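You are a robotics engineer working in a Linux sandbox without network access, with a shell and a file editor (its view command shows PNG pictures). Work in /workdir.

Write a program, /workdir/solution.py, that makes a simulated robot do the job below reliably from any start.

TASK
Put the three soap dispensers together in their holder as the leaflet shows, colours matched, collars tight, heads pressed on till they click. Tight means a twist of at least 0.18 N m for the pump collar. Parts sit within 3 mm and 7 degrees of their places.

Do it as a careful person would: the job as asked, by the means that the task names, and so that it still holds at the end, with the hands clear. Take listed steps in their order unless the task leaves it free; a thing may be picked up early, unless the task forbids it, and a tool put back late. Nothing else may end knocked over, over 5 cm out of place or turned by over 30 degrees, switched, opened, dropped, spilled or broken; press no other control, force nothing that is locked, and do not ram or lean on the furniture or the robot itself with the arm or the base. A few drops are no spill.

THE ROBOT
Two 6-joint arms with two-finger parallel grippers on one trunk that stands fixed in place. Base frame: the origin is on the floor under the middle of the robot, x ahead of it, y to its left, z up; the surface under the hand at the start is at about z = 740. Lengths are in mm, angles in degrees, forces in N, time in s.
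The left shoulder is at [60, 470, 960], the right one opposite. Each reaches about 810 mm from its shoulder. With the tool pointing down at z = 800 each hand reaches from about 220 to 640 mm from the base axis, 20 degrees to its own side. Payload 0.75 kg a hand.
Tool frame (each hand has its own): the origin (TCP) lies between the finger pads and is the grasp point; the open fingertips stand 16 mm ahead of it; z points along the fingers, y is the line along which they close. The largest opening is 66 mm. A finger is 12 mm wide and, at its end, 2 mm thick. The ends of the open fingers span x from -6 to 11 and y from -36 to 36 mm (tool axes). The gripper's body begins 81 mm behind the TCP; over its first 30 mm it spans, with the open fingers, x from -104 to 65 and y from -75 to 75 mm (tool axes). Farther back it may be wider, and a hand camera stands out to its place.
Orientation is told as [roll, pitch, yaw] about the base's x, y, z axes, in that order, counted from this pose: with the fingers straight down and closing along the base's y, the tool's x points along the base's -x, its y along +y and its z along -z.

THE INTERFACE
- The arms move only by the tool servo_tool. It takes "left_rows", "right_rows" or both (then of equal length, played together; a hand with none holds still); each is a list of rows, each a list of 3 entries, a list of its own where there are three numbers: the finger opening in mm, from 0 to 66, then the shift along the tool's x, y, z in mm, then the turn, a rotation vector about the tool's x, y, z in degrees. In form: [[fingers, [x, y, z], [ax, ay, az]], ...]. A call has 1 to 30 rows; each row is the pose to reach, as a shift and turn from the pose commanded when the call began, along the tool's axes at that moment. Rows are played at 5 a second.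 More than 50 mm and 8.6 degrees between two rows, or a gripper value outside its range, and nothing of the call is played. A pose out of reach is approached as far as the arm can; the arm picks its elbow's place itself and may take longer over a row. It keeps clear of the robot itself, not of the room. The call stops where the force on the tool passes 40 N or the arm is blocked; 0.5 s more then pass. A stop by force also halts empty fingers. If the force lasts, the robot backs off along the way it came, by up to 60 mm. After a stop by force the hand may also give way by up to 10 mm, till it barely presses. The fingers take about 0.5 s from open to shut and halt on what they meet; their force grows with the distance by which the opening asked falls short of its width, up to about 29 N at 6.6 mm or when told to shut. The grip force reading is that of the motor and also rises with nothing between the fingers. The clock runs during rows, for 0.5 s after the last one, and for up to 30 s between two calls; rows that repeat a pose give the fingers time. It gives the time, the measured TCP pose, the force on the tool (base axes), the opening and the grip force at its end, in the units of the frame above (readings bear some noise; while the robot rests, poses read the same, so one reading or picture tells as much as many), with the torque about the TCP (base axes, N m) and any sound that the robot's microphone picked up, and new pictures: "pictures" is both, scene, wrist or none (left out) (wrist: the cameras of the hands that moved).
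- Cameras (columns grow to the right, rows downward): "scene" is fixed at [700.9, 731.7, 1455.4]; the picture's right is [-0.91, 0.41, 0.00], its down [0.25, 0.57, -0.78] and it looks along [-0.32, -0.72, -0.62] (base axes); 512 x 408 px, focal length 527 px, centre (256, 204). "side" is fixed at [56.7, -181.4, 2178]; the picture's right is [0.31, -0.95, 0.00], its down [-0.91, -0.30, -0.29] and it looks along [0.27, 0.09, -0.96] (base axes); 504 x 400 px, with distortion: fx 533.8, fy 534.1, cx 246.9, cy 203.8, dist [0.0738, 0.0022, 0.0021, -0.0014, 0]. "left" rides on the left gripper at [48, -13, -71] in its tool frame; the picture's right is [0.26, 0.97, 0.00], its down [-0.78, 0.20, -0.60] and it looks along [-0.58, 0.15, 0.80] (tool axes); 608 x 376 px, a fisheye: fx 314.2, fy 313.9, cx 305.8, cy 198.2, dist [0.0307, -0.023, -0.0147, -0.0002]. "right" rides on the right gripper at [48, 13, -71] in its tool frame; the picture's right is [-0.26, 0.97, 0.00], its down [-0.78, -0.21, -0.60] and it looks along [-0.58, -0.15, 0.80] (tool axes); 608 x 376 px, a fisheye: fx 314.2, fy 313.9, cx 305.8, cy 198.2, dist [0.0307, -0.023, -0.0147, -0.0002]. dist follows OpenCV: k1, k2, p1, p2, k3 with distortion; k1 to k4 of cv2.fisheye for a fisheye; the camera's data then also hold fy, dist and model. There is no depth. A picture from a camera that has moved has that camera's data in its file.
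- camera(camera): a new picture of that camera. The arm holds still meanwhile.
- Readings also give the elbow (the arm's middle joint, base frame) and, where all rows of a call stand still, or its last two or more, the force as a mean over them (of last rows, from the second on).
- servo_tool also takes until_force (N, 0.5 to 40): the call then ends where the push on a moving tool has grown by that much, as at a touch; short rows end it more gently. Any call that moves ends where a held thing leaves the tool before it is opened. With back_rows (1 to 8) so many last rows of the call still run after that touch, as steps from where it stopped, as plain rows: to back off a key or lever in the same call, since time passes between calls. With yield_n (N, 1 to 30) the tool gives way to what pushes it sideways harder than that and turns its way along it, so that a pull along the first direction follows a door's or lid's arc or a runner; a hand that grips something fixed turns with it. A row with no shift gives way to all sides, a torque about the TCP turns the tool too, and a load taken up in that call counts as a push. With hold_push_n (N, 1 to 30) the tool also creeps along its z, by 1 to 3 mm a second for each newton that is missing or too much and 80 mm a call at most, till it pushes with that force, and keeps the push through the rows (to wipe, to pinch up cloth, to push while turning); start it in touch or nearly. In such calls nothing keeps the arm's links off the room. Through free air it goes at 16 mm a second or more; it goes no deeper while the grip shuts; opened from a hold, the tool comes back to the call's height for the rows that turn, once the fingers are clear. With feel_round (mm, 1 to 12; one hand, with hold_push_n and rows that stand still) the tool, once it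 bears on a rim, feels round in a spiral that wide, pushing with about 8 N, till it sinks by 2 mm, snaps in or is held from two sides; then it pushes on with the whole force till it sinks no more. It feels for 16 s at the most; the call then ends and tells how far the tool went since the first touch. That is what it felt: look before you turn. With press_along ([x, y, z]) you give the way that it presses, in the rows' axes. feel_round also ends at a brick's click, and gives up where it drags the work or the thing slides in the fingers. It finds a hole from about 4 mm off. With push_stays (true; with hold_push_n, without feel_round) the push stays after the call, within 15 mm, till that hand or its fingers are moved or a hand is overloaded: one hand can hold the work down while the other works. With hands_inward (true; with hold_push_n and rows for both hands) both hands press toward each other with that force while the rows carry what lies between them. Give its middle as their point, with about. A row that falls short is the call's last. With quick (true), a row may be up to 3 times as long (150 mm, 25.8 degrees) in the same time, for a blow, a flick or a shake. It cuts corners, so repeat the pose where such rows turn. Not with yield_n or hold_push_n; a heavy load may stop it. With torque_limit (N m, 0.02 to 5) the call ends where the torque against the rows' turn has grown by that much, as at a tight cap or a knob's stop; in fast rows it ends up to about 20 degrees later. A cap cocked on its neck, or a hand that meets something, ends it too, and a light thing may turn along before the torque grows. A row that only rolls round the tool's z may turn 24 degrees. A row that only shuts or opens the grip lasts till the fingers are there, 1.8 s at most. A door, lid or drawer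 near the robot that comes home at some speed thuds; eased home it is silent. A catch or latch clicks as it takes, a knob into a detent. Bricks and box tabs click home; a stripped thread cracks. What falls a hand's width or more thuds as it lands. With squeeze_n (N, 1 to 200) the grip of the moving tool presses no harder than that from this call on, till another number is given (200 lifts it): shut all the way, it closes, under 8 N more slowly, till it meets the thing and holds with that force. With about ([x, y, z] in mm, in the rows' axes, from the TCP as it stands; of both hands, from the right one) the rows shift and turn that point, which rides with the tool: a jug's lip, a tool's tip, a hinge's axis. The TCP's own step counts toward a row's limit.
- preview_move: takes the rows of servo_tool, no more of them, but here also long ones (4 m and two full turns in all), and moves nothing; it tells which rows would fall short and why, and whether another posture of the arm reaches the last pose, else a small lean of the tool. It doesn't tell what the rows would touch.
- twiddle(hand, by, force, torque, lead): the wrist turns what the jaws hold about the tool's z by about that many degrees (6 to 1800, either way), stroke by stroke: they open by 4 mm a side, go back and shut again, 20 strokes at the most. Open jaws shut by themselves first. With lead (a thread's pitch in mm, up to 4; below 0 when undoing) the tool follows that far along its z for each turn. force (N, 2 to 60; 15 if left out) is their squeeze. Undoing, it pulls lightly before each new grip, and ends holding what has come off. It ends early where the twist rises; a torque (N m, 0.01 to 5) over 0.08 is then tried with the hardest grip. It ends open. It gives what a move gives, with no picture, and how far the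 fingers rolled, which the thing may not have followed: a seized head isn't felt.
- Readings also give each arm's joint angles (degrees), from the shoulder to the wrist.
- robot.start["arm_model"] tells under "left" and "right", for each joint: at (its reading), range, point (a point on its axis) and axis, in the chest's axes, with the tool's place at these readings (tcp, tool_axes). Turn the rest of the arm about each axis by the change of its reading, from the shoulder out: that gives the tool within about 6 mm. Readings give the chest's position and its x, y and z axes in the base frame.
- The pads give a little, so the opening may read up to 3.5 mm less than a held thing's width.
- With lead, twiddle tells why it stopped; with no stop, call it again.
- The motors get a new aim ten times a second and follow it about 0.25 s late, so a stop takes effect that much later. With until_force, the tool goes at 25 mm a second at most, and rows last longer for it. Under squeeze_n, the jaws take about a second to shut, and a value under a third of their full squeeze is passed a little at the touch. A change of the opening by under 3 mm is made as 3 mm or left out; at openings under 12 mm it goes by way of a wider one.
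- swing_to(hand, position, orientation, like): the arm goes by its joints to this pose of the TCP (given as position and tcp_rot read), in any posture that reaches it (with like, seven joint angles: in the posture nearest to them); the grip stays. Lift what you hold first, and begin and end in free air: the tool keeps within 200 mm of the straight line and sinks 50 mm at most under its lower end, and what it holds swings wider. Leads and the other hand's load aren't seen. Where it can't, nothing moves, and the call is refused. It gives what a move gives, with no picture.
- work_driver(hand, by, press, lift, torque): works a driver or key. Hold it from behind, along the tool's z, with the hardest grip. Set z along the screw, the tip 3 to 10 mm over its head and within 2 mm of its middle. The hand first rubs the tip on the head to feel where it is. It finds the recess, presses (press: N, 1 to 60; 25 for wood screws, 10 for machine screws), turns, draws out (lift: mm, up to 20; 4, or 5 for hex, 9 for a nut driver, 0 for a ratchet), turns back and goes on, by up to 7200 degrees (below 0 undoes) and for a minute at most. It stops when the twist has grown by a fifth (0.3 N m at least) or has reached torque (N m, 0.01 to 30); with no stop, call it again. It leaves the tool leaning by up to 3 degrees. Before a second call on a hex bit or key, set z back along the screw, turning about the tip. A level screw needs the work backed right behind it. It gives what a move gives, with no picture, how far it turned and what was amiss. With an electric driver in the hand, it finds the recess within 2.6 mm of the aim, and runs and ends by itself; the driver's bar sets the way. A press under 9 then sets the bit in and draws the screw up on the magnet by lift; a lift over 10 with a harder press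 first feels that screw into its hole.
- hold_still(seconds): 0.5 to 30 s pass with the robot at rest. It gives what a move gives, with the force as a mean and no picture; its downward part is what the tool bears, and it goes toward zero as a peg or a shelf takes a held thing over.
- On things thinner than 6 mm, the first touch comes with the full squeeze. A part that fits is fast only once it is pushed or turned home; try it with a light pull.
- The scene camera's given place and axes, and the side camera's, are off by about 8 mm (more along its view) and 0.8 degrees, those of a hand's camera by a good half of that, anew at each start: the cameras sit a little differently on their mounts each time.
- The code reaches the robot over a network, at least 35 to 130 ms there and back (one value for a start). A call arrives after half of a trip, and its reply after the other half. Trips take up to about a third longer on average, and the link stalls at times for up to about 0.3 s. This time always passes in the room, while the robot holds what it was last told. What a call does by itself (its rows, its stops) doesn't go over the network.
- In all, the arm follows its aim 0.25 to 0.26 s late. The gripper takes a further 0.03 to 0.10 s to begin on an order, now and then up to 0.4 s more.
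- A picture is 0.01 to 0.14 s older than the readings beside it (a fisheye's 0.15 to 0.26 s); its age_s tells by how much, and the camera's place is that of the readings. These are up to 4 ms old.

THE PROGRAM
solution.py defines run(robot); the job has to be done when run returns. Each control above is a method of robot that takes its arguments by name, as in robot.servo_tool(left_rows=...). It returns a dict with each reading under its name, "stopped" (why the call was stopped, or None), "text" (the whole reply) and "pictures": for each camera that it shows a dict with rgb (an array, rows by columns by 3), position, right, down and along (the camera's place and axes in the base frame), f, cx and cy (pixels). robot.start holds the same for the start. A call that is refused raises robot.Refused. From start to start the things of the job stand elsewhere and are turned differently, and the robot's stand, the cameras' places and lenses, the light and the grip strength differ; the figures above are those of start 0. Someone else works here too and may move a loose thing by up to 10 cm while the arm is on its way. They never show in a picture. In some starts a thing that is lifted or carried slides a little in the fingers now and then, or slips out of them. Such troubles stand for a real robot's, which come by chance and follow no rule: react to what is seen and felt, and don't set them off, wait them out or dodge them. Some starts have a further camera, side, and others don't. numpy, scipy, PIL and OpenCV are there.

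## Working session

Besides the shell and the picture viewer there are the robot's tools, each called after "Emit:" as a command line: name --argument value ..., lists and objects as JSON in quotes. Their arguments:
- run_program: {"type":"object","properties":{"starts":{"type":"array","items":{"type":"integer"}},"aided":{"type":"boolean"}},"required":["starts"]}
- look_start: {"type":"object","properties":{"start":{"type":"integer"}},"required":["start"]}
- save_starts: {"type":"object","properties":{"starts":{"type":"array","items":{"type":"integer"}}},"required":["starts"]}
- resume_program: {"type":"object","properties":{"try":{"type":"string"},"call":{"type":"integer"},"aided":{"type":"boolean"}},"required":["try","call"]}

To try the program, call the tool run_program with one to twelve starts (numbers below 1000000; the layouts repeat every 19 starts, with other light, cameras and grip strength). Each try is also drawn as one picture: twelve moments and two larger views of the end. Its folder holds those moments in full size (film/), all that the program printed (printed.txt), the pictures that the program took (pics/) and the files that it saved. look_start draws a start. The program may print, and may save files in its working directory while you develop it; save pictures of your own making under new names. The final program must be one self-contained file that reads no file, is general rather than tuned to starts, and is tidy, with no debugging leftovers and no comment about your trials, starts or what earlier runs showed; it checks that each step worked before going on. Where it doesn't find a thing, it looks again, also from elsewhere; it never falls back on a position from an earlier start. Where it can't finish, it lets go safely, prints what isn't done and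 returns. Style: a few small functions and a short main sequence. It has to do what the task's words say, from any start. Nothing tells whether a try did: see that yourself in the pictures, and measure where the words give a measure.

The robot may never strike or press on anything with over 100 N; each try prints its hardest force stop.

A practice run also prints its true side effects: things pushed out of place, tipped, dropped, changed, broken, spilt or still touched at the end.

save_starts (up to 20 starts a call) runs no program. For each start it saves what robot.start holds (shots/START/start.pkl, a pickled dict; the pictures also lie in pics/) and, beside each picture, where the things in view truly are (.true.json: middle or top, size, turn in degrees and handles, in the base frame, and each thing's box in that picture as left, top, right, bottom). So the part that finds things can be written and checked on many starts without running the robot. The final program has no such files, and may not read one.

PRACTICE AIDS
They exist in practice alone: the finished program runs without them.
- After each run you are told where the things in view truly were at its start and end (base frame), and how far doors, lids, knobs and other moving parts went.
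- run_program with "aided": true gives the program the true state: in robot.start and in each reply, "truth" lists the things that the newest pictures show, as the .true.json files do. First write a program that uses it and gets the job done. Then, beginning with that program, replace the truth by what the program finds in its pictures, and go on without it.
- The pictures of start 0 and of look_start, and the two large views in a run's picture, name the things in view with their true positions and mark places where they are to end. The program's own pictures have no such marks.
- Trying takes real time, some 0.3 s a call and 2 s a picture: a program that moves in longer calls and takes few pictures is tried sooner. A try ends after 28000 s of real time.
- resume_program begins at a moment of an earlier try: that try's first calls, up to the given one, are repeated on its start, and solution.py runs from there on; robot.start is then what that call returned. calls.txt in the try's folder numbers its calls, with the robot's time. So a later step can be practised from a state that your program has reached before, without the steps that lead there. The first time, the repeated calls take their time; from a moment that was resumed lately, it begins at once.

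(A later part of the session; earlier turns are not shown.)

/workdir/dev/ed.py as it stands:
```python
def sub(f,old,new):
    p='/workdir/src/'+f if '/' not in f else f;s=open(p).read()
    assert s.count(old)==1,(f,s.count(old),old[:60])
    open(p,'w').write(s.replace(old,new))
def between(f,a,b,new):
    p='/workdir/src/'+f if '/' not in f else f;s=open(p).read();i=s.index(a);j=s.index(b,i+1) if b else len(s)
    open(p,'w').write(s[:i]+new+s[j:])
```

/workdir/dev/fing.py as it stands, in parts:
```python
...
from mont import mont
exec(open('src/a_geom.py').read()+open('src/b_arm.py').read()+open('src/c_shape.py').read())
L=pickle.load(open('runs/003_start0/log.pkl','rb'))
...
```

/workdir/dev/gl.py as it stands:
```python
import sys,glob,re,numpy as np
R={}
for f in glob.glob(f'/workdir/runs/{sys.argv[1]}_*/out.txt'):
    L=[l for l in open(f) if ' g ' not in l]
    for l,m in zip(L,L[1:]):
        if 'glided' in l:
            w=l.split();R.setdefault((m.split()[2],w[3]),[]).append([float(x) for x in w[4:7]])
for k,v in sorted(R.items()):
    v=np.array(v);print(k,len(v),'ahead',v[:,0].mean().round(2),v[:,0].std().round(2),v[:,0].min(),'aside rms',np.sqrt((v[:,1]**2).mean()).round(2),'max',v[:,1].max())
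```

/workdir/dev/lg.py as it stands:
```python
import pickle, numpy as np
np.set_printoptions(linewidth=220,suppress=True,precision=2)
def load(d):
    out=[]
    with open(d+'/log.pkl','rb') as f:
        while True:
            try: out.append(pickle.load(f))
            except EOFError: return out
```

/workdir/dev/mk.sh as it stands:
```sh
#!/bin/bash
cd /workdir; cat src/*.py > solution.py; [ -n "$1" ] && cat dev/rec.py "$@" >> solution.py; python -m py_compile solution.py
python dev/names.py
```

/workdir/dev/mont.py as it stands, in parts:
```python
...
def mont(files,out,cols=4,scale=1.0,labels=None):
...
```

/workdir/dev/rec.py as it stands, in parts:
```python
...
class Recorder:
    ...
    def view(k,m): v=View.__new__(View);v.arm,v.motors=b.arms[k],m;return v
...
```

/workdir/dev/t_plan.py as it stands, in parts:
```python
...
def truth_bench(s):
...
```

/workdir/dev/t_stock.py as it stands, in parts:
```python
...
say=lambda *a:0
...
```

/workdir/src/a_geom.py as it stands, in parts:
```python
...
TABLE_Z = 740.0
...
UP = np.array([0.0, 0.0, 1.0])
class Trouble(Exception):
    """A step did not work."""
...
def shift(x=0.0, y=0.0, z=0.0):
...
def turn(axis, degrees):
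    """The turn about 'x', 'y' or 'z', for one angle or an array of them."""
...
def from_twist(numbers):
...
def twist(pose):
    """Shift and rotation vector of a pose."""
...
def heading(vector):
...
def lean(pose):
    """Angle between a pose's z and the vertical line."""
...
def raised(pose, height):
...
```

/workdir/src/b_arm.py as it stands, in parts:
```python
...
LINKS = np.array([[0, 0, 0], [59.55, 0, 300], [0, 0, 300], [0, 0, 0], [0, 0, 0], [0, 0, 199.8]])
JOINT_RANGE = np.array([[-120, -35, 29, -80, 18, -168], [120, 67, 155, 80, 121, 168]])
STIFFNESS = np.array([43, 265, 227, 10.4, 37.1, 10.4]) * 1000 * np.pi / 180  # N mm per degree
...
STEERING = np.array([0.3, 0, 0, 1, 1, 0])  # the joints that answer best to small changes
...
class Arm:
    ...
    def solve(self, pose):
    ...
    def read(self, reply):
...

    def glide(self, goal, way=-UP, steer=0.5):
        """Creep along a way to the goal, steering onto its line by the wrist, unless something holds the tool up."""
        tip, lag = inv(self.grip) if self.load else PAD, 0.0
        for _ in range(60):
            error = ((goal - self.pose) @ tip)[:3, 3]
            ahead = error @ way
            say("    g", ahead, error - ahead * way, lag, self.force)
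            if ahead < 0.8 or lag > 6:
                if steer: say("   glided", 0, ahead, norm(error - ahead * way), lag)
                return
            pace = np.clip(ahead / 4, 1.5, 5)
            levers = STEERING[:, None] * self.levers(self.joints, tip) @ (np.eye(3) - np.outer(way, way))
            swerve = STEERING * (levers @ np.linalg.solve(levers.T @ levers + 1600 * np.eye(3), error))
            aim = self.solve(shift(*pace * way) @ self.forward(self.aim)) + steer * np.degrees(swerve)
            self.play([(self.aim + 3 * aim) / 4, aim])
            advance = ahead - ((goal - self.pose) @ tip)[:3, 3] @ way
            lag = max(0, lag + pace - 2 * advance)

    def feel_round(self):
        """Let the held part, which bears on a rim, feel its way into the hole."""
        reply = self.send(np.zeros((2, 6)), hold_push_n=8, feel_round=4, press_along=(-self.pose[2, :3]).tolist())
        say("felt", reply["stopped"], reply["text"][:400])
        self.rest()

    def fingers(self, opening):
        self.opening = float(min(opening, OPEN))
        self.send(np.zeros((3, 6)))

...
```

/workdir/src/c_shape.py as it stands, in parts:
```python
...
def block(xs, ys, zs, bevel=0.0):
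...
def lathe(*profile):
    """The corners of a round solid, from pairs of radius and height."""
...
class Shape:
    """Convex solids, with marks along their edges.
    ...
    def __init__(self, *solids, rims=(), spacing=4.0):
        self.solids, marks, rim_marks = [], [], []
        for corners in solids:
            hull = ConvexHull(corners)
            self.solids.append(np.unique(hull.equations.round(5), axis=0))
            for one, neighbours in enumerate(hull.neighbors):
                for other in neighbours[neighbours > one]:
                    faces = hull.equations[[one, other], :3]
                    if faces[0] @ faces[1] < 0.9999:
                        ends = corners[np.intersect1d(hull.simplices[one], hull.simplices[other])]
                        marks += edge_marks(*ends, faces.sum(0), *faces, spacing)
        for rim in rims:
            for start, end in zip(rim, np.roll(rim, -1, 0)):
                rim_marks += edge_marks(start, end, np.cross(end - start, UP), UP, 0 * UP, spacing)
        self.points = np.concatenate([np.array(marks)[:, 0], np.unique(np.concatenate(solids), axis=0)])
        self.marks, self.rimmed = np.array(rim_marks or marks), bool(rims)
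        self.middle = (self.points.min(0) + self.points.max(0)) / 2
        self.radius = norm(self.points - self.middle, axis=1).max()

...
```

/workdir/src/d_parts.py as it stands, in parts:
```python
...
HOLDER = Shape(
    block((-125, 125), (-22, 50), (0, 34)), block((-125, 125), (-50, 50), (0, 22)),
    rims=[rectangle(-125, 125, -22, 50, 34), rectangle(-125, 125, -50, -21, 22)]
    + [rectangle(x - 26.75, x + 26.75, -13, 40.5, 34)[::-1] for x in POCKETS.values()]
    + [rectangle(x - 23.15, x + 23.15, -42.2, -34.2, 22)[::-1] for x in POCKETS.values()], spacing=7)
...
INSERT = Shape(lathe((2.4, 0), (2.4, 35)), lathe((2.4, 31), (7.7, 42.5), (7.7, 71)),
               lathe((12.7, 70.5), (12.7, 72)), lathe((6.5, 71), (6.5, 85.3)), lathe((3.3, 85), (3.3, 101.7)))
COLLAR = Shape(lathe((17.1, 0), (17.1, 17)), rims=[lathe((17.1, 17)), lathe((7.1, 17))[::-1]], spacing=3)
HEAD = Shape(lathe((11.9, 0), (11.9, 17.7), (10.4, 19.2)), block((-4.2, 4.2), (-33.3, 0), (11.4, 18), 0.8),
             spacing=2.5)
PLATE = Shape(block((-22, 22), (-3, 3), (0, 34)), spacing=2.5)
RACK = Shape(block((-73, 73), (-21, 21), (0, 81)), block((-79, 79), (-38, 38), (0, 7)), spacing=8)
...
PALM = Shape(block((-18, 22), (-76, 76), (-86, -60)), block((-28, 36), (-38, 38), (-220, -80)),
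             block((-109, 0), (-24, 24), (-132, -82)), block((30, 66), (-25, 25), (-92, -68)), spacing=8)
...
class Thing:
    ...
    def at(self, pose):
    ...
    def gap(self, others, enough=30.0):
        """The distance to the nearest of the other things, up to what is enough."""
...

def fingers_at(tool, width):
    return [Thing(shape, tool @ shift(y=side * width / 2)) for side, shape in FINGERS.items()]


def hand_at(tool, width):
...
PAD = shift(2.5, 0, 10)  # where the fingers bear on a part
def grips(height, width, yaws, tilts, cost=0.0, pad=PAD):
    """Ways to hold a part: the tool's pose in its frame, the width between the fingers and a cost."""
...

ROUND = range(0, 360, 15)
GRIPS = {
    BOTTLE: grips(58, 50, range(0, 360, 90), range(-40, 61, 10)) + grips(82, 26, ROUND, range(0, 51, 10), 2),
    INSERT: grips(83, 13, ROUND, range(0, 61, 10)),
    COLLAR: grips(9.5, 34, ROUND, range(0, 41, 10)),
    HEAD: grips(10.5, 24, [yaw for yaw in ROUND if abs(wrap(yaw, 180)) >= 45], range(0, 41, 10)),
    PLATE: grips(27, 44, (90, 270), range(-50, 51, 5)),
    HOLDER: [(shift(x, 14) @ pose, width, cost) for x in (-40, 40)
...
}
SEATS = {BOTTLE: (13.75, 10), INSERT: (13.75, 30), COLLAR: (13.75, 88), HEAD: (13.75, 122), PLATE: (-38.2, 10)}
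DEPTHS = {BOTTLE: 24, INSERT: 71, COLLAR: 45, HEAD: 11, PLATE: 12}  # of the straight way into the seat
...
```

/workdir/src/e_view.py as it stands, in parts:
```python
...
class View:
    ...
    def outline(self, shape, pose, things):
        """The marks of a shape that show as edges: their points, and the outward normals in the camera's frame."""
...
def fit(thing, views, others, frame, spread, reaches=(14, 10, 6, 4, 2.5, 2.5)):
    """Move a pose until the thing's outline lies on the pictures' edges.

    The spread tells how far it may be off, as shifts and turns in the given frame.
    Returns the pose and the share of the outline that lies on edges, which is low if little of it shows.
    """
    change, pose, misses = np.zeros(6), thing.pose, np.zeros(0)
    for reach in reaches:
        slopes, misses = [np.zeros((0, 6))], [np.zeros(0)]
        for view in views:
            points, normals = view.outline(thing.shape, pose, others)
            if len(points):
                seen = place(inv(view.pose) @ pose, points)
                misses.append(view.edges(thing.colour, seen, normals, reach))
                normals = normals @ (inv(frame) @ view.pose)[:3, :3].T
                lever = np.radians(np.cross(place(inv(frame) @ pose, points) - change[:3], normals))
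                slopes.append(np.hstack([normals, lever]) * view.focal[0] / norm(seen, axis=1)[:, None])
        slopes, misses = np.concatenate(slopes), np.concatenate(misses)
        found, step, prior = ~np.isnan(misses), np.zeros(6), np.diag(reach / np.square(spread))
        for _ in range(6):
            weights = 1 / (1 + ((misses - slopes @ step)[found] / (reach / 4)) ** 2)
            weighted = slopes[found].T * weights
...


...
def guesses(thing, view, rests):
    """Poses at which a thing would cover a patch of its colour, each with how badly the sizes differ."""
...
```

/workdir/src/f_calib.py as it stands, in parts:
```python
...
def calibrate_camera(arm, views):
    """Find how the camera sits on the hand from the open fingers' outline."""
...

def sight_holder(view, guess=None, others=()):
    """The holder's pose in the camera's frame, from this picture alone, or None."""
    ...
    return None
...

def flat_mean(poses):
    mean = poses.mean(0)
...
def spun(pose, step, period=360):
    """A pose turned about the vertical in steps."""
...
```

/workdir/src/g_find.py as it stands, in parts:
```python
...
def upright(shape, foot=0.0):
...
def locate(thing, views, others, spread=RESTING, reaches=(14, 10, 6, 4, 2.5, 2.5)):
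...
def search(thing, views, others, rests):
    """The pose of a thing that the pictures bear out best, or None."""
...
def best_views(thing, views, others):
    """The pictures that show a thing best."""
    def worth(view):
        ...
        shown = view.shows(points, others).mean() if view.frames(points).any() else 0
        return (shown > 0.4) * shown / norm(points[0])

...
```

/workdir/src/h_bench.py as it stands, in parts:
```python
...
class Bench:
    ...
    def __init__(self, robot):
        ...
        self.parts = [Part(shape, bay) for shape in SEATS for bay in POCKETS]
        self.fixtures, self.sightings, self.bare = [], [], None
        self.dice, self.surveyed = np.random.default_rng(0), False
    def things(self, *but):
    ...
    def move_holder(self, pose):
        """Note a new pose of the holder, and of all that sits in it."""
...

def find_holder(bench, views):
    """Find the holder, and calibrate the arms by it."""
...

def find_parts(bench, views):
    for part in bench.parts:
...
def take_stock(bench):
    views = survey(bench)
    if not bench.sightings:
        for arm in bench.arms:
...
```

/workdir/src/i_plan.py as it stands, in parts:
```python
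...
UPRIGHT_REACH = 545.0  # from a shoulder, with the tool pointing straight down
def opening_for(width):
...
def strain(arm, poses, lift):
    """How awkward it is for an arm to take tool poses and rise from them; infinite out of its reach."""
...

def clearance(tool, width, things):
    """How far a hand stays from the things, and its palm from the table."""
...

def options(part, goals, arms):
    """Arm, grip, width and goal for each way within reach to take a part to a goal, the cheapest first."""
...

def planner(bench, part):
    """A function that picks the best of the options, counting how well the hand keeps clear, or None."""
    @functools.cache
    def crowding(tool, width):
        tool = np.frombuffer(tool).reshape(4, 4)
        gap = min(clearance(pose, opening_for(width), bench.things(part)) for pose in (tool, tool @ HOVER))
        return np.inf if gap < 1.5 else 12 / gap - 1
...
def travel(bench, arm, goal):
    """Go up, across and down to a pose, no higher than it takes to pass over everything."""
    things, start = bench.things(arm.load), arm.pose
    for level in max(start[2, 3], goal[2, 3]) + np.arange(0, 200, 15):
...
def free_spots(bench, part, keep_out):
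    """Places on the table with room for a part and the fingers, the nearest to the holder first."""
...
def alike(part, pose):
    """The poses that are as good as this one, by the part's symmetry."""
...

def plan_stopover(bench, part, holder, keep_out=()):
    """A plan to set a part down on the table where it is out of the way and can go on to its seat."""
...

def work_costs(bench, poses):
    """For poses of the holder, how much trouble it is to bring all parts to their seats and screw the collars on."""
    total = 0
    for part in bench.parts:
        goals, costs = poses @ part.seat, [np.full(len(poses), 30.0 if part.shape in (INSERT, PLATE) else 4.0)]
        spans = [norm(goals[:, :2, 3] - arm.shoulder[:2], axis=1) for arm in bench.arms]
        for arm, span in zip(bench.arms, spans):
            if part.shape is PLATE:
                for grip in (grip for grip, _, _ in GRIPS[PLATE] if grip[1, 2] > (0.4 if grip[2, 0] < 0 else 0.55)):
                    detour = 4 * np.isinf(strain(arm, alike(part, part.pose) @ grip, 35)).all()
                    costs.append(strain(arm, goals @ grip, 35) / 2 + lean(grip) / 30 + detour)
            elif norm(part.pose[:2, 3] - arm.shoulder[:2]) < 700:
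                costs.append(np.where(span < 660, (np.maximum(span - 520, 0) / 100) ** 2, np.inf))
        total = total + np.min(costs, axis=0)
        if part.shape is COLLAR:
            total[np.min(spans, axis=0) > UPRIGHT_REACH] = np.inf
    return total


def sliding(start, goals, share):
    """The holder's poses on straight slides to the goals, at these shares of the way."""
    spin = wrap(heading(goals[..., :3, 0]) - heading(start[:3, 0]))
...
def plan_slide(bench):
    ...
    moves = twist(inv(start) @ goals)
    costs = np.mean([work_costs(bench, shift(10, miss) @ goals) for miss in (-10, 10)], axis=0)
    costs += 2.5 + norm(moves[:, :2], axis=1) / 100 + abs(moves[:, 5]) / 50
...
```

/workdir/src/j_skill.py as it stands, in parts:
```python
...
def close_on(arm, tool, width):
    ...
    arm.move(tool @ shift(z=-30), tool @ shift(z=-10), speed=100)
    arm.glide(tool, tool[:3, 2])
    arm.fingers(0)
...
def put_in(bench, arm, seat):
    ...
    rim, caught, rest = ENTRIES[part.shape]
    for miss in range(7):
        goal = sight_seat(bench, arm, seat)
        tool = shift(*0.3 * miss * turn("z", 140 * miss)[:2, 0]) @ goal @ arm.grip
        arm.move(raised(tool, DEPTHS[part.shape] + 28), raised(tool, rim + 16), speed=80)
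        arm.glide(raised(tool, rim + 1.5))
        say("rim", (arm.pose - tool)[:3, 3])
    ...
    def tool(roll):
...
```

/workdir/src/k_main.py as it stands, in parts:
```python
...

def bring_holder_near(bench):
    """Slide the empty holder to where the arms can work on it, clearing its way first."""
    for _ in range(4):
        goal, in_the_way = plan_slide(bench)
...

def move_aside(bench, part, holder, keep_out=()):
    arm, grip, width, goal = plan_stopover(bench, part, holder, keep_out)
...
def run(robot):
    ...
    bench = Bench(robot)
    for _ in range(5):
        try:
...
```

```bash
cd /workdir && cat > /tmp/e.py <<'E'
exec(open('/workdir/dev/ed.py').read())
between('b_arm.py','    def glide','            levers = STEERING','''    def glide(self, goal, way=-UP, steer=0.5, patience=0):
        """Creep along a way to the goal, steering onto its line by the wrist, unless something holds the tool up."""
        tip, lag = inv(self.grip) if self.load else PAD, 0.0
        for _ in range(60):
            error = ((goal - self.pose) @ tip)[:3, 3]
            ahead = error @ way
            patience -= ahead < 0.8
            say("    g", ahead, error - ahead * way, lag, self.force)
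            if lag > 6 or ahead < 0.8 and (patience < 0 or norm(error - ahead * way) < 0.6):
                if steer: say("   glided", 0, ahead, norm(error - ahead * way), lag)
                return
            pace = np.clip(ahead / 4, 1.5, 5) * (ahead >= 0.8)
''')
between('b_arm.py','    def feel_round','    def fingers','')
sub('d_parts.py','block((-22, 22), (-3, 3), (0, 34))','block((-21.85, 21.85), (-2.85, 2.85), (0.15, 33.85), 0.6)')
sub('a_geom.py','UP = np','PLATFORM_X, PLATFORM_Z = 185.0, 836.0  # front edge of the stand that bears the arms\nUP = np')
between('i_plan.py','def clearance','def options','''def ground_gap(tools):
    """How far the palm stays from the table and from the robot's own stand."""
    x, z = np.moveaxis(tools[..., ::2, :3] @ PALM.corners.T + tools[..., ::2, 3:], -2, 0)
    return np.minimum(z - TABLE_Z, np.maximum(x - PLATFORM_X, z - PLATFORM_Z)).min(-1)


def clearance(tool, width, things):
    """How far a hand stays from the things and the ground."""
    return min([ground_gap(tool)] + [piece.gap(things + [PLATFORM], 12) for piece in hand_at(tool, width)])


''')
sub('c_shape.py','''        self.points = np.concatenate([np.array(marks)[:, 0], np.unique(np.concatenate(solids), axis=0)])
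''','''        self.corners = np.unique(np.concatenate(solids), axis=0)
        self.points = np.concatenate([np.array(marks)[:, 0], self.corners])
''')
sub('d_parts.py','def fingers_at','''PLATFORM = Thing(Shape(block((0, PLATFORM_X), (-620, 620), (TABLE_Z, PLATFORM_Z)), spacing=20), np.eye(4))


def fingers_at''')
sub('i_plan.py','things, start = bench.things(arm.load), arm.pose','things, start = bench.things(arm.load) + [PLATFORM], arm.pose')
between('i_plan.py','def work_costs','def sliding','''def work_costs(bench, poses):
    """For poses of the holder, how much trouble it is to bring all parts to their seats and screw the collars on."""
    total = 0
    for part in bench.parts:
        goals, costs = poses @ part.seat, [np.full(len(poses), 30.0 if part.shape in (INSERT, PLATE) else 4.0)]
        spans = [norm(goals[:, :2, 3] - arm.shoulder[:2], axis=1) for arm in bench.arms]
        for grip in SLOT_GRIPS if part.shape is PLATE else []:
            cost = lean(grip) / 30 + np.where(ground_gap(goals @ grip) > 20, 0, np.inf)
            for arm in bench.arms:
                detour = 4 * np.isinf(strain(arm, alike(part, part.pose) @ grip, 40)).all()
                costs.append(cost + strain(arm, goals @ grip, 40) / 2 + detour)
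        for arm, span in zip(bench.arms, spans):
            if part.shape is not PLATE and norm(part.pose[:2, 3] - arm.shoulder[:2]) < 700:
                costs.append(np.where(span < 660, (np.maximum(span - 520, 0) / 100) ** 2, np.inf))
        total = total + np.min(costs, axis=0)
        if part.shape is COLLAR:
            total[np.min(spans, axis=0) > UPRIGHT_REACH] = np.inf
    return total


''')
sub('d_parts.py','SEATS = {','''SLOT_GRIPS = [grip for grip, _, _ in GRIPS[PLATE] if grip[1, 2] > (0.4 if grip[2, 0] < 0 else 0.55)]  # clear of the pumps
SEATS = {''')
sub('i_plan.py','for miss in (-10, 10)], axis=0)','for miss in (-10, 10)], axis=0)')
sub('i_plan.py','shift(10, miss) @ goals) for miss in (-10, 10)]','shift(*miss) @ goals) for miss in ((8, 10), (8, -10), (-8, 0))]')
sub('j_skill.py','arm.glide(tool, tool[:3, 2])','arm.glide(tool, tool[:3, 2], patience=2)')
sub('j_skill.py','arm.glide(raised(tool, rim + 1.5))','arm.glide(raised(tool, rim + 1.5), patience=4)')
sub('j_skill.py','for miss in range(7):','for miss in (0, 1.2, -1.2, 0.4, 2.4, -2.4, 1.6, -0.6, 3.4):')
sub('j_skill.py','shift(*0.3 * miss * turn("z", 140 * miss)[:2, 0])','shift(*miss * bench.holder.pose[:3, 1])')
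between('h_bench.py','def find_holder','def find_parts','''def calibrate(bench, views):
    """Find the holder, and calibrate the cameras and the arms by it."""
    for arm in bench.arms:
        calibrate_camera(arm, [view for view in views if view.arm is arm][::3])
    pose = None
    for _ in range(2):
        sightings = [(view, seen) for view in views if (seen := sight_holder(view, pose)) is not None]
        if not sightings:
            raise Trouble("the holder is not found")
        pose = calibrate_joints(bench.arms, sightings)
    say("holder", twist(pose), [view.arm.side[0] for view, _ in sightings], bench.arms[0].offsets, bench.arms[1].offsets)
    if any(sum(view.arm is arm for view, _ in sightings) < 2 for arm in bench.arms):
        raise Trouble("the holder is not seen from enough sides")
    bench.holder.pose = pose


def find_holder(bench, views):
    holder, others = bench.holder, bench.things(bench.holder)
    pose, share = locate(holder, best_views(holder, views, others), others)
    pose = pose if share > 0.6 else search(holder, views, [], upright(HOLDER))
    if pose is None:
        raise Trouble("the holder is not found")
    bench.move_holder(pose)


''')
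between('h_bench.py','    if not bench.sightings:','    find_parts(bench, views)','''    if bench.holder.pose is None:
        calibrate(bench, views)
    else:
        find_holder(bench, views)
''')
sub('h_bench.py','self.fixtures, self.sightings, self.bare = [], [], None','self.fixtures, self.bare = [], None')
between('f_calib.py','def sight_holder','def flat_mean','''def sight_holder(view, guess):
    """The holder's pose in the camera's frame, from this picture alone, or None."""
    holder = Thing(HOLDER, guess, "white")
    ranked = sorted(guesses(holder, view, spun(shift(z=TABLE_Z), 10)), key=lambda item: item[0])
    for start in [pose for _, pose, _ in ranked[:4]] if guess is None else [guess]:
        pose, share = fit(holder.at(start), [view], [], start, (20, 20, 10, 4, 4, 10),
                          (20, 14, 10, 8, 6, 4, 2.5, 2.5) if guess is None else (10, 6, 4, 2.5, 2.5))
        if share > 0.8 and len(view.outline(HOLDER, pose, [])[0]) > 0.45 * len(HOLDER.marks):
            return inv(view.pose) @ pose
    return None


def calibrate_joints(arms, sightings):
    """Set the joint offsets so that all sightings of the holder agree; returns the pose they agree on."""
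    spread = np.repeat([0.6, 3, 0.7, 0.4], 3)
    weights = np.outer([300 / norm(seen[:3, 3]) for _, seen in sightings], [2, 2, 1.5, 5, 6, 7])

    def holders(numbers):
        for arm, own in zip(arms, numbers.reshape(2, -1) * spread):
            arm.offsets, arm.eye = own[:6], arm.mount @ from_twist(own[6:])
        return np.array([view.pose @ seen for view, seen in sightings])

    def errors(numbers):
        poses = holders(numbers)
        return np.append(numbers, twist(inv(flat_mean(poses)) @ poses) * weights)

    return flat_mean(holders(least_squares(errors, np.zeros(24), loss="soft_l1", max_nfev=25).x))


''')
sub('g_find.py','(shown > 0.4)','(shown > 0.3)')
sub('k_main.py','range(5)','range(6)')
E
python /tmp/e.py; dev/mk.sh /dev/null; python dev/t_plan.py 0 1 2 3 4 5 6 7 8 > /tmp/a.txt 2>&1 & python dev/t_plan.py 9 10 11 12 13 14 15 16 17 18 > /tmp/b.txt 2>&1; wait; cat /tmp/a.txt /tmp/b.txt; python dev/t_stock.py 018_start2 019_start3
```

```text
0 [421. -76. -88.] [355. -40. -90.] 3 l0 l10 r20 r20 r0 r0 r10 r10 r0 r10 l20 r0 l25 l25 l0>r30 7 s
1 [ 500. -125.   78.] [370. -80. 170.] 1 l40 l20 l10 r0 r0 r0 r0 r0 r0 r20>r0 l20 r0 l35 l25 l25 8 s
2 [410. -69. -92.] [370. -80. 170.] 3 l40 l20 l10 r0 r0 r0 r0 r0 r0 r0 r0 l10 l35 l35 l35 7 s
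3 [ 502.  -61. -172.] [370. -80. 170.] 2 l40 l30 l10 r0 r0 r0 r10 r0 r0 r0 r20 r0 l35 l35 l35 6 s
4 [472.  11. -93.] [325. -40.  90.] 3 l20 l0 l0 r0 r0 r10 r0 r40 l0 r20 r0 r10 l0>r40 l5>r25 l25 10 s
5 [412. -72.  -1.] [370. -80. 170.] 3 r40 l20 l10 r0 r0 r10 r0 r20 r0 r0 r0 r0 l30 l35 l25 6 s
6 [ 509.  -95. -119.] [370. -80. 170.] 0 l40 l20 l10 r0 r0 r0 r0 r0 r0 r0 r0 r0 l35 l25 l25 6 s
7 [ 347. -103.  -79.] [ 370. -120.  -80.] 0 l10 r20 l10>r40 r0 r0 r0 r0 r0 r0 r0 r10 r10 l25 l0>r20 l0>r20 7 s
8 [ 415. -134. -105.] [ 370. -120.  180.] 1 r10 l30 l20 r0 r0 r0 r0 r0 r10 r0 r0 r0 l5>l35 l25 l25 8 s
9 [454. -17. -88.] [355. -40. -90.] 3 l0 l10 l30 r20 r0 r0 l0 r20 r10 l0 l10 r0 l25 l0>l25 l5>r35 7 s
10 [458. -46. -92.] [370. -80. 170.] 3 r10 l20 r10 r0 r0 r0 r0 r0 r0 r0 r0 r0 l35 l25 l25 7 s
11 [ 509.   85. -112.] [ 400.  140. -110.] 1 l0 l0 l0 l50 r40 r20 r0>l20 l30 r10>r20 r0>l10 r0>l10 r30>l20 l20 l15>l25 l25 12 s
12 [489.  23. -88.] [370. -80. 170.] 0 l40 l20 l10 r0 r0 r0 r20 r0 r0 r0 r30>r10 there is no way to move the pump head (blue) 14 s
13 [356. -34.  99.] [295. -40.  90.] 0 r20 l0 l0 r0 r0 r10 r30 r0 r0 r0 r0 r10 l0>r20 l0>r20 l25 9 s
14 [482.  20. -85.] [325.  40.  90.] 2 l30 l20 l0 r0 r10 r30 r0 r10 r20 r0 r20>r0 r20 l10>r25 l0>l25 l35 9 s
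15 [432.  74. 174.] [355. -40. -90.] 3 l0 l10 r0 r20 r0 r0 l40 there is no way to move the collar (green) 74 s
16 [ 464. -107.  -15.] [ 370. -100.  180.] 3 l40 l30 l20 r0 r0 r0 r0 r0 r0 r0 r0 r0 l30 l25 l25 7 s
17 [417. -82. -55.] [370. -80. 170.] 0 l40 l40 l30 r0 r0 r0 r0 r0 r0 r0 r0 r0 l35 l25 l25 6 s
18 [498. -95. 122.] [370. -80. 170.] 2 l40 l20 l10 r0 r0 r0 r0 r0 r0 r10 l20 r0 l35 l25 l25 7 s
018_start2 [1 1 1 1 1 1 0 1 1 2 0 1 1 1 1] 4 6 s
019_start3 [1 1 4 1 1 1 1 1 2 1 1 1 2 3 3] 3 6 s
```

```bash
cd /workdir && cat > /tmp/t.py <<'E'
exec(open('dev/t_plan.py').read().split('for s in map')[0])
for s in range(19):
    B=truth_bench(s)
    print(s,[(p.name[:9],p.pose[:2,3].round().astype(int).tolist(),int(heading(p.pose[:3,0])),int(r)) for p in B.parts if (r:=min(norm((p.pose[:3,3]-a.shoulder)[:2]) for a in B.arms))>640])
B=truth_bench(15);print([(p.name,p.pose[:2,3].round().astype(int).tolist()) for p in B.parts])
B=truth_bench(12);print([(p.name,p.pose[:2,3].round().astype(int).tolist()) for p in B.parts])
E
python /tmp/t.py | grep -v '\[\]'; cat > /tmp/t2.py <<'E'
exec(open('dev/dv.py').read())
mont([cv2.imread(glob.glob(f'shots/{s}/pics/*scene.png')[0])[...,::-1] for s in (12,15)],'v/a.png',2,1.2,[12,15])
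E
python /tmp/t2.py
```

```text
0 [('bottle (b', [565, -64], 1, 647)]
3 [('bottle (g', [598, 110], 29, 647)]
4 [('bottle (o', [598, 33], 133, 693), ('collar (g', [622, -60], 61, 695)]
5 [('bottle (o', [611, -19], -88, 712)]
7 [('bottle (g', [543, -38], -13, 647)]
9 [('bottle (b', [615, 138], -14, 646), ('collar (g', [569, -75], -50, 644)]
10 [('bottle (b', [570, -18], 165, 681)]
11 [('pump head', [686, -275], 24, 655)]
12 [('pump head', [616, -67], -34, 686), ('pump head', [743, -284], 177, 708)]
13 [('bottle (o', [516, -15], 119, 644), ('collar (o', [603, -81], -118, 667)]
14 [('bottle (o', [614, 79], -146, 678), ('bottle (g', [703, 360], 110, 652), ('bottle (b', [617, -9], -4, 723), ('pump head', [602, -113], -126, 648)]
15 [('collar (o', [621, 52], 3, 699), ('collar (b', [616, -68], -62, 686)]
16 [('bottle (o', [578, 92], 118, 641)]
17 [('bottle (g', [578, 13], 74, 690), ('bottle (b', [645, 129], 114, 677)]
[('bottle (orange)', [516, 388]), ('bottle (green)', [573, 230]), ('bottle (blue)', [330, -41]), ('pump insert (orange)', [505, -181]), ('pump insert (green)', [492, -224]), ('pump insert (blue)', [478, -267]), ('collar (orange)', [621, 52]), ('collar (green)', [393, -112]), ('collar (blue)', [616, -68]), ('pump head (orange)', [382, -218]), ('pump head (green)', [421, -34]), ('pump head (blue)', [634, -286]), ('name plate (orange)', [385, 193]), ('name plate (green)', [383, 325]), ('name plate (blue)', [384, 259])]
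[('bottle (orange)', [532, 261]), ('bottle (green)', [636, 433]), ('bottle (blue)', [340, 106]), ('pump insert (orange)', [498, -198]), ('pump insert (green)', [506, -243]), ('pump insert (blue)', [514, -287]), ('collar (orange)', [407, -191]), ('collar (green)', [415, -274]), ('collar (blue)', [523, -437]), ('pump head (orange)', [416, -378]), ('pump head (green)', [616, -67]), ('pump head (blue)', [743, -284]), ('name plate (orange)', [326, 223]), ('name plate (green)', [327, 355]), ('name plate (blue)', [327, 289])]
```

View /workdir/v/a.png

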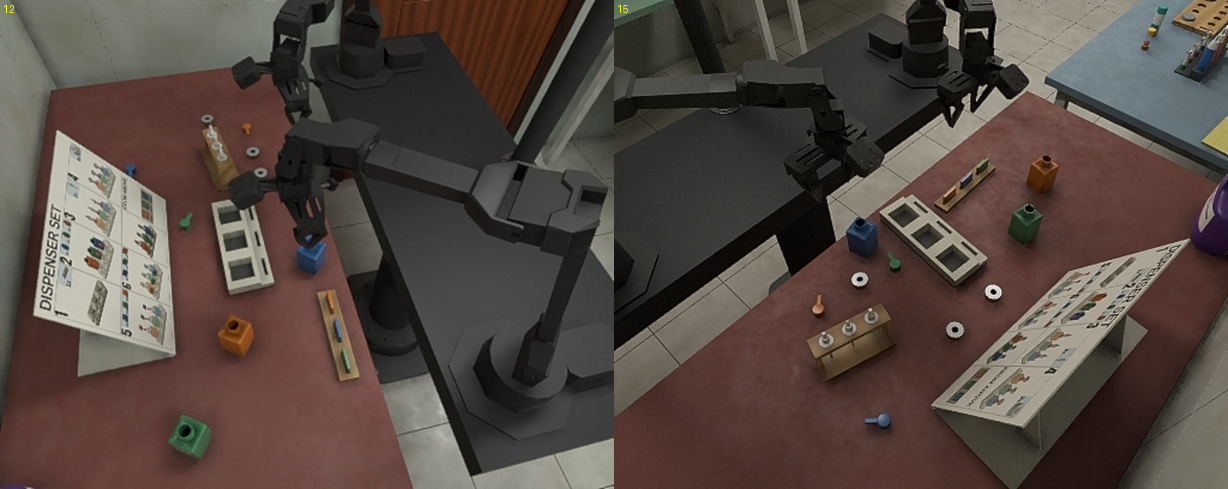

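```bash
cd /workdir && cat > /tmp/e.py <<'E'
exec(open('/workdir/dev/ed.py').read())
between('d_parts.py','HEAD = Shape','PLATE = ','''SPOUT = block((-4.2, 4.2), (-33.3, 0), (11.4, 18), 0.8)
HEAD = Shape(lathe((11.9, 0), (11.9, 17.7), (10.4, 19.2)), SPOUT, spacing=2.5)
''')
between('d_parts.py','    COLLAR: grips(','    PLATE: grips(','''    COLLAR: grips(9.5, 34, ROUND, range(0, 51, 10)),
    HEAD: clear_of(SPOUT, grips(10.5, 24, ROUND, range(0, 51, 10))),
''')
sub('d_parts.py','ROUND = range','''def clear_of(solid, holds):
    thing = Thing(Shape(solid), np.eye(4))
    return [hold for hold in holds if thing.gap(fingers_at(*hold[:2])) > 0.5]


ROUND = range''')
sub('b_arm.py','[120, 67,','[120, 69,')
sub('i_plan.py','def planner(bench, part):','def planner(bench, part, to_come=()):')
sub('i_plan.py','''    @functools.cache
    def crowding''','''    things = bench.things(part) + list(to_come)

    @functools.cache
    def crowding''')
sub('i_plan.py','opening_for(width), bench.things(part)) for pose','opening_for(width), things) for pose')
between('i_plan.py','def plan_stopover','def work_costs','''def built_before(bench, part, holder):
    """The holder at a pose, with all that will be in it when the part's turn comes."""
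    return [bench.holder.at(holder)] + [other.at(holder @ other.seat) for other in bench.parts[:bench.parts.index(part)]]


def can_take(bench, part, to_come=()):
    return planner(bench, part, to_come)(part.pose, [part.pose]) is not None


def plan_stopover(bench, part, holder, keep_out=()):
    """A plan to set a part down on the table where it is out of the way and can go on to its seat."""
    plan, onward = planner(bench, part), planner(bench, part, built_before(bench, part, holder))
    for spot in free_spots(bench, part, list(keep_out)) if can_take(bench, part) else []:
        if min(norm((spot - arm.shoulder)[:2]) for arm in bench.arms) > UPRIGHT_REACH + 40:
            continue
        goals = [goal for goal in shift(*spot[:2]) @ upright(part.shape) if onward(goal, alike(part, holder @ part.seat))]
        found = goals and plan(part.pose, np.concatenate([alike(part, goal) for goal in goals]))
        if found:
            return found
    raise Trouble(f"there is no way to move the {part.name}")


''')
sub('k_main.py','def move_aside','''def clear_round_holder(bench):
    """Move the parts that the hands could not get at once the holder is filled."""
    for part in bench.parts:
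        if not can_take(bench, part, built_before(bench, part, bench.holder.pose)):
            move_aside(bench, part, bench.holder.pose)


def move_aside''')
sub('k_main.py','''                bring_holder_near(bench)
''','''                bring_holder_near(bench)
                clear_round_holder(bench)
''')
E
python /tmp/e.py; python - <<'E'
import pickle;print(pickle.load(open('/workdir/shots/0/start.pkl','rb'))['arm_model']['left']['range'])
E
dev/mk.sh /dev/null; python dev/t_plan.py 4 11 12 > /tmp/a.txt 2>&1 & python dev/t_plan.py 9 14 15 > /tmp/b.txt 2>&1; wait; cat /tmp/a.txt /tmp/b.txt
```

```text
[[-175.0, 175.0], [-104.0, 70.0], [0.0, 0.0], [2.0, 178.0], [-175.0, 175.0], [-105.0, 126.0], [-175.0, 175.0]]
4 [472.  11. -93.] [325. -40.  90.] 3 l20 l0 l0 r0 r0 r10 r0 r40 l0 r20 r0 r10 l0>r35 l5>r25 l25 12 s
11 [ 509.   85. -112.] [ 400.  140. -110.] 1 l0 l0 l0 l50 r40 r20 r0>l20 l30 r10>r20 r0>l10 r0>l20 r30>l20 l20 l15>l25 l25 13 s
12 [489.  23. -88.] [370. -80. 170.] 0 l40 l20 l10 r0 r0 r0 r20 r0 r0 r0 r30>r10 there is no way to move the pump head (blue) 6 s
9 [454. -17. -88.] [355. -40. -90.] 3 l0 l10 l30 r20 r0 r0 l0 r20 r10 l0 l10 r0 l25 l0>l25 l5>r30 8 s
14 [482.  20. -85.] [325.  40.  90.] 2 l30 l20 l0 r0 r10 r30 r0 r10 r20 r0 r30>r0 r20 l10>r25 l0>l25 l35 9 s
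15 [432.  74. 174.] [355. -40. -90.] 3 l0 l10 r0 r20 r0 r0 l40 l10 r30 r0>r10 l10 r10 l25 l25 l10>r25 10 s
```

```bash
cd /workdir && sed -i 's/\[120, 69,/[120, 68,/' src/b_arm.py; cat > /tmp/t.py <<'E'
exec(open('dev/t_plan.py').read().split('for s in map')[0])
np.set_printoptions(precision=0,suppress=True,linewidth=200)
B=truth_bench(12);p=B.part(HEAD,'blue');a=B.arms[0]
for tilt in (0,20,40,50,55): print(tilt,[y for y in range(0,360,15) if clear_of(SPOUT,grips(10.5,24,[y],[tilt]))])
for yaw in (210,215,220,225,240):
  for tilt in (40,50,55):
    g=grips(10.5,24,[yaw],[tilt]);T=p.pose@g[0][0];print(yaw,tilt,round(Thing(Shape(SPOUT),np.eye(4)).gap(fingers_at(*g[0][:2])),1),a.solve(T),a.solve(raised(T,39)),round(ground_gap(T)))
E
python /tmp/t.py
```

```text
0 [60, 75, 90, 105, 120, 240, 255, 270, 285, 300]
20 [60, 75, 90, 105, 120, 225, 240, 255, 270, 285, 300, 315]
40 [75, 90, 105, 225, 240, 255, 270, 285, 300, 315]
50 [75, 90, 105, 240, 255, 270, 285, 300]
55 [75, 90, 105, 240, 255, 270, 285, 300]
210 40 -2.1 [ 13.  67.  44.  18.  31. -27.] [ 13.  63.  46.  17.  34. -25.] 29
210 50 -1.4 [ 12.  64.  57.  48.  15. -57.] [ 12.  59.  59.  41.  18. -50.] 12
210 55 -1.1 [ 12.  63.  61.  82.  13. -91.] [ 12.  58.  63.  70.  13. -78.] 3
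215 40 -0.9 [ 11.  68.  42.  24.  34. -36.] [ 11.  64.  43.  22.  37. -34.] 29
215 50 -0.5 [ 11.  65.  55.  53.  20. -66.] [ 11.  60.  57.  47.  22. -59.] 12
215 55 -0.8 [ 10.  64.  59.  78.  18. -90.] [ 10.  59.  61.  70.  19. -82.] 3
220 40 0.2 [ 10.  70.  38.  28.  38. -43.] [ 10.  65.  40.  26.  41. -41.] 29
220 50 -0.3 [  9.  66.  52.  55.  26. -71.] [  9.  61.  54.  50.  28. -65.] 12
220 55 -0.7 [  9.  66.  56.  74.  24. -90.] [  9.  61.  58.  68.  25. -83.] 3
225 40 1.1 [  9.  72.  33.  30.  43. -49.] [  9.  68.  35.  29.  46. -47.] 29
225 50 0.4 [  8.  68.  48.  55.  32. -74.] [  8.  63.  50.  51.  33. -69.] 12
225 55 0.2 [  7.  67.  52.  70.  30. -89.] [  7.  62.  54.  66.  31. -84.] 3
240 40 3.1 [ 7. nan nan nan nan nan] [ 7. nan nan nan nan nan] 29
240 50 3.0 [  5.  81.  21.  49.  53. -74.] [  5.  74.  27.  48.  54. -73.] 12
240 55 3.0 [  4.  78.  29.  58.  50. -83.] [  4.  72.  34.  58.  51. -82.] 3
```

```bash
cd /workdir && sed -i 's/grips(10.5, 24, ROUND,/grips(10.5, 24, range(0, 360, 10),/; s/fingers_at(\*hold\[:2\])) > 0.5/fingers_at(*hold[:2])) > -0.5/' src/d_parts.py; python dev/t_plan.py 12; dev/mk.sh /dev/null
```

```text
12 [489.  23. -88.] [370. -80. 170.] 0 l40 l20 l10 r0 r0 r0 r20 r0 r0 r0 r30>r10 r50>r0 l35 l35 l25 9 s
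```

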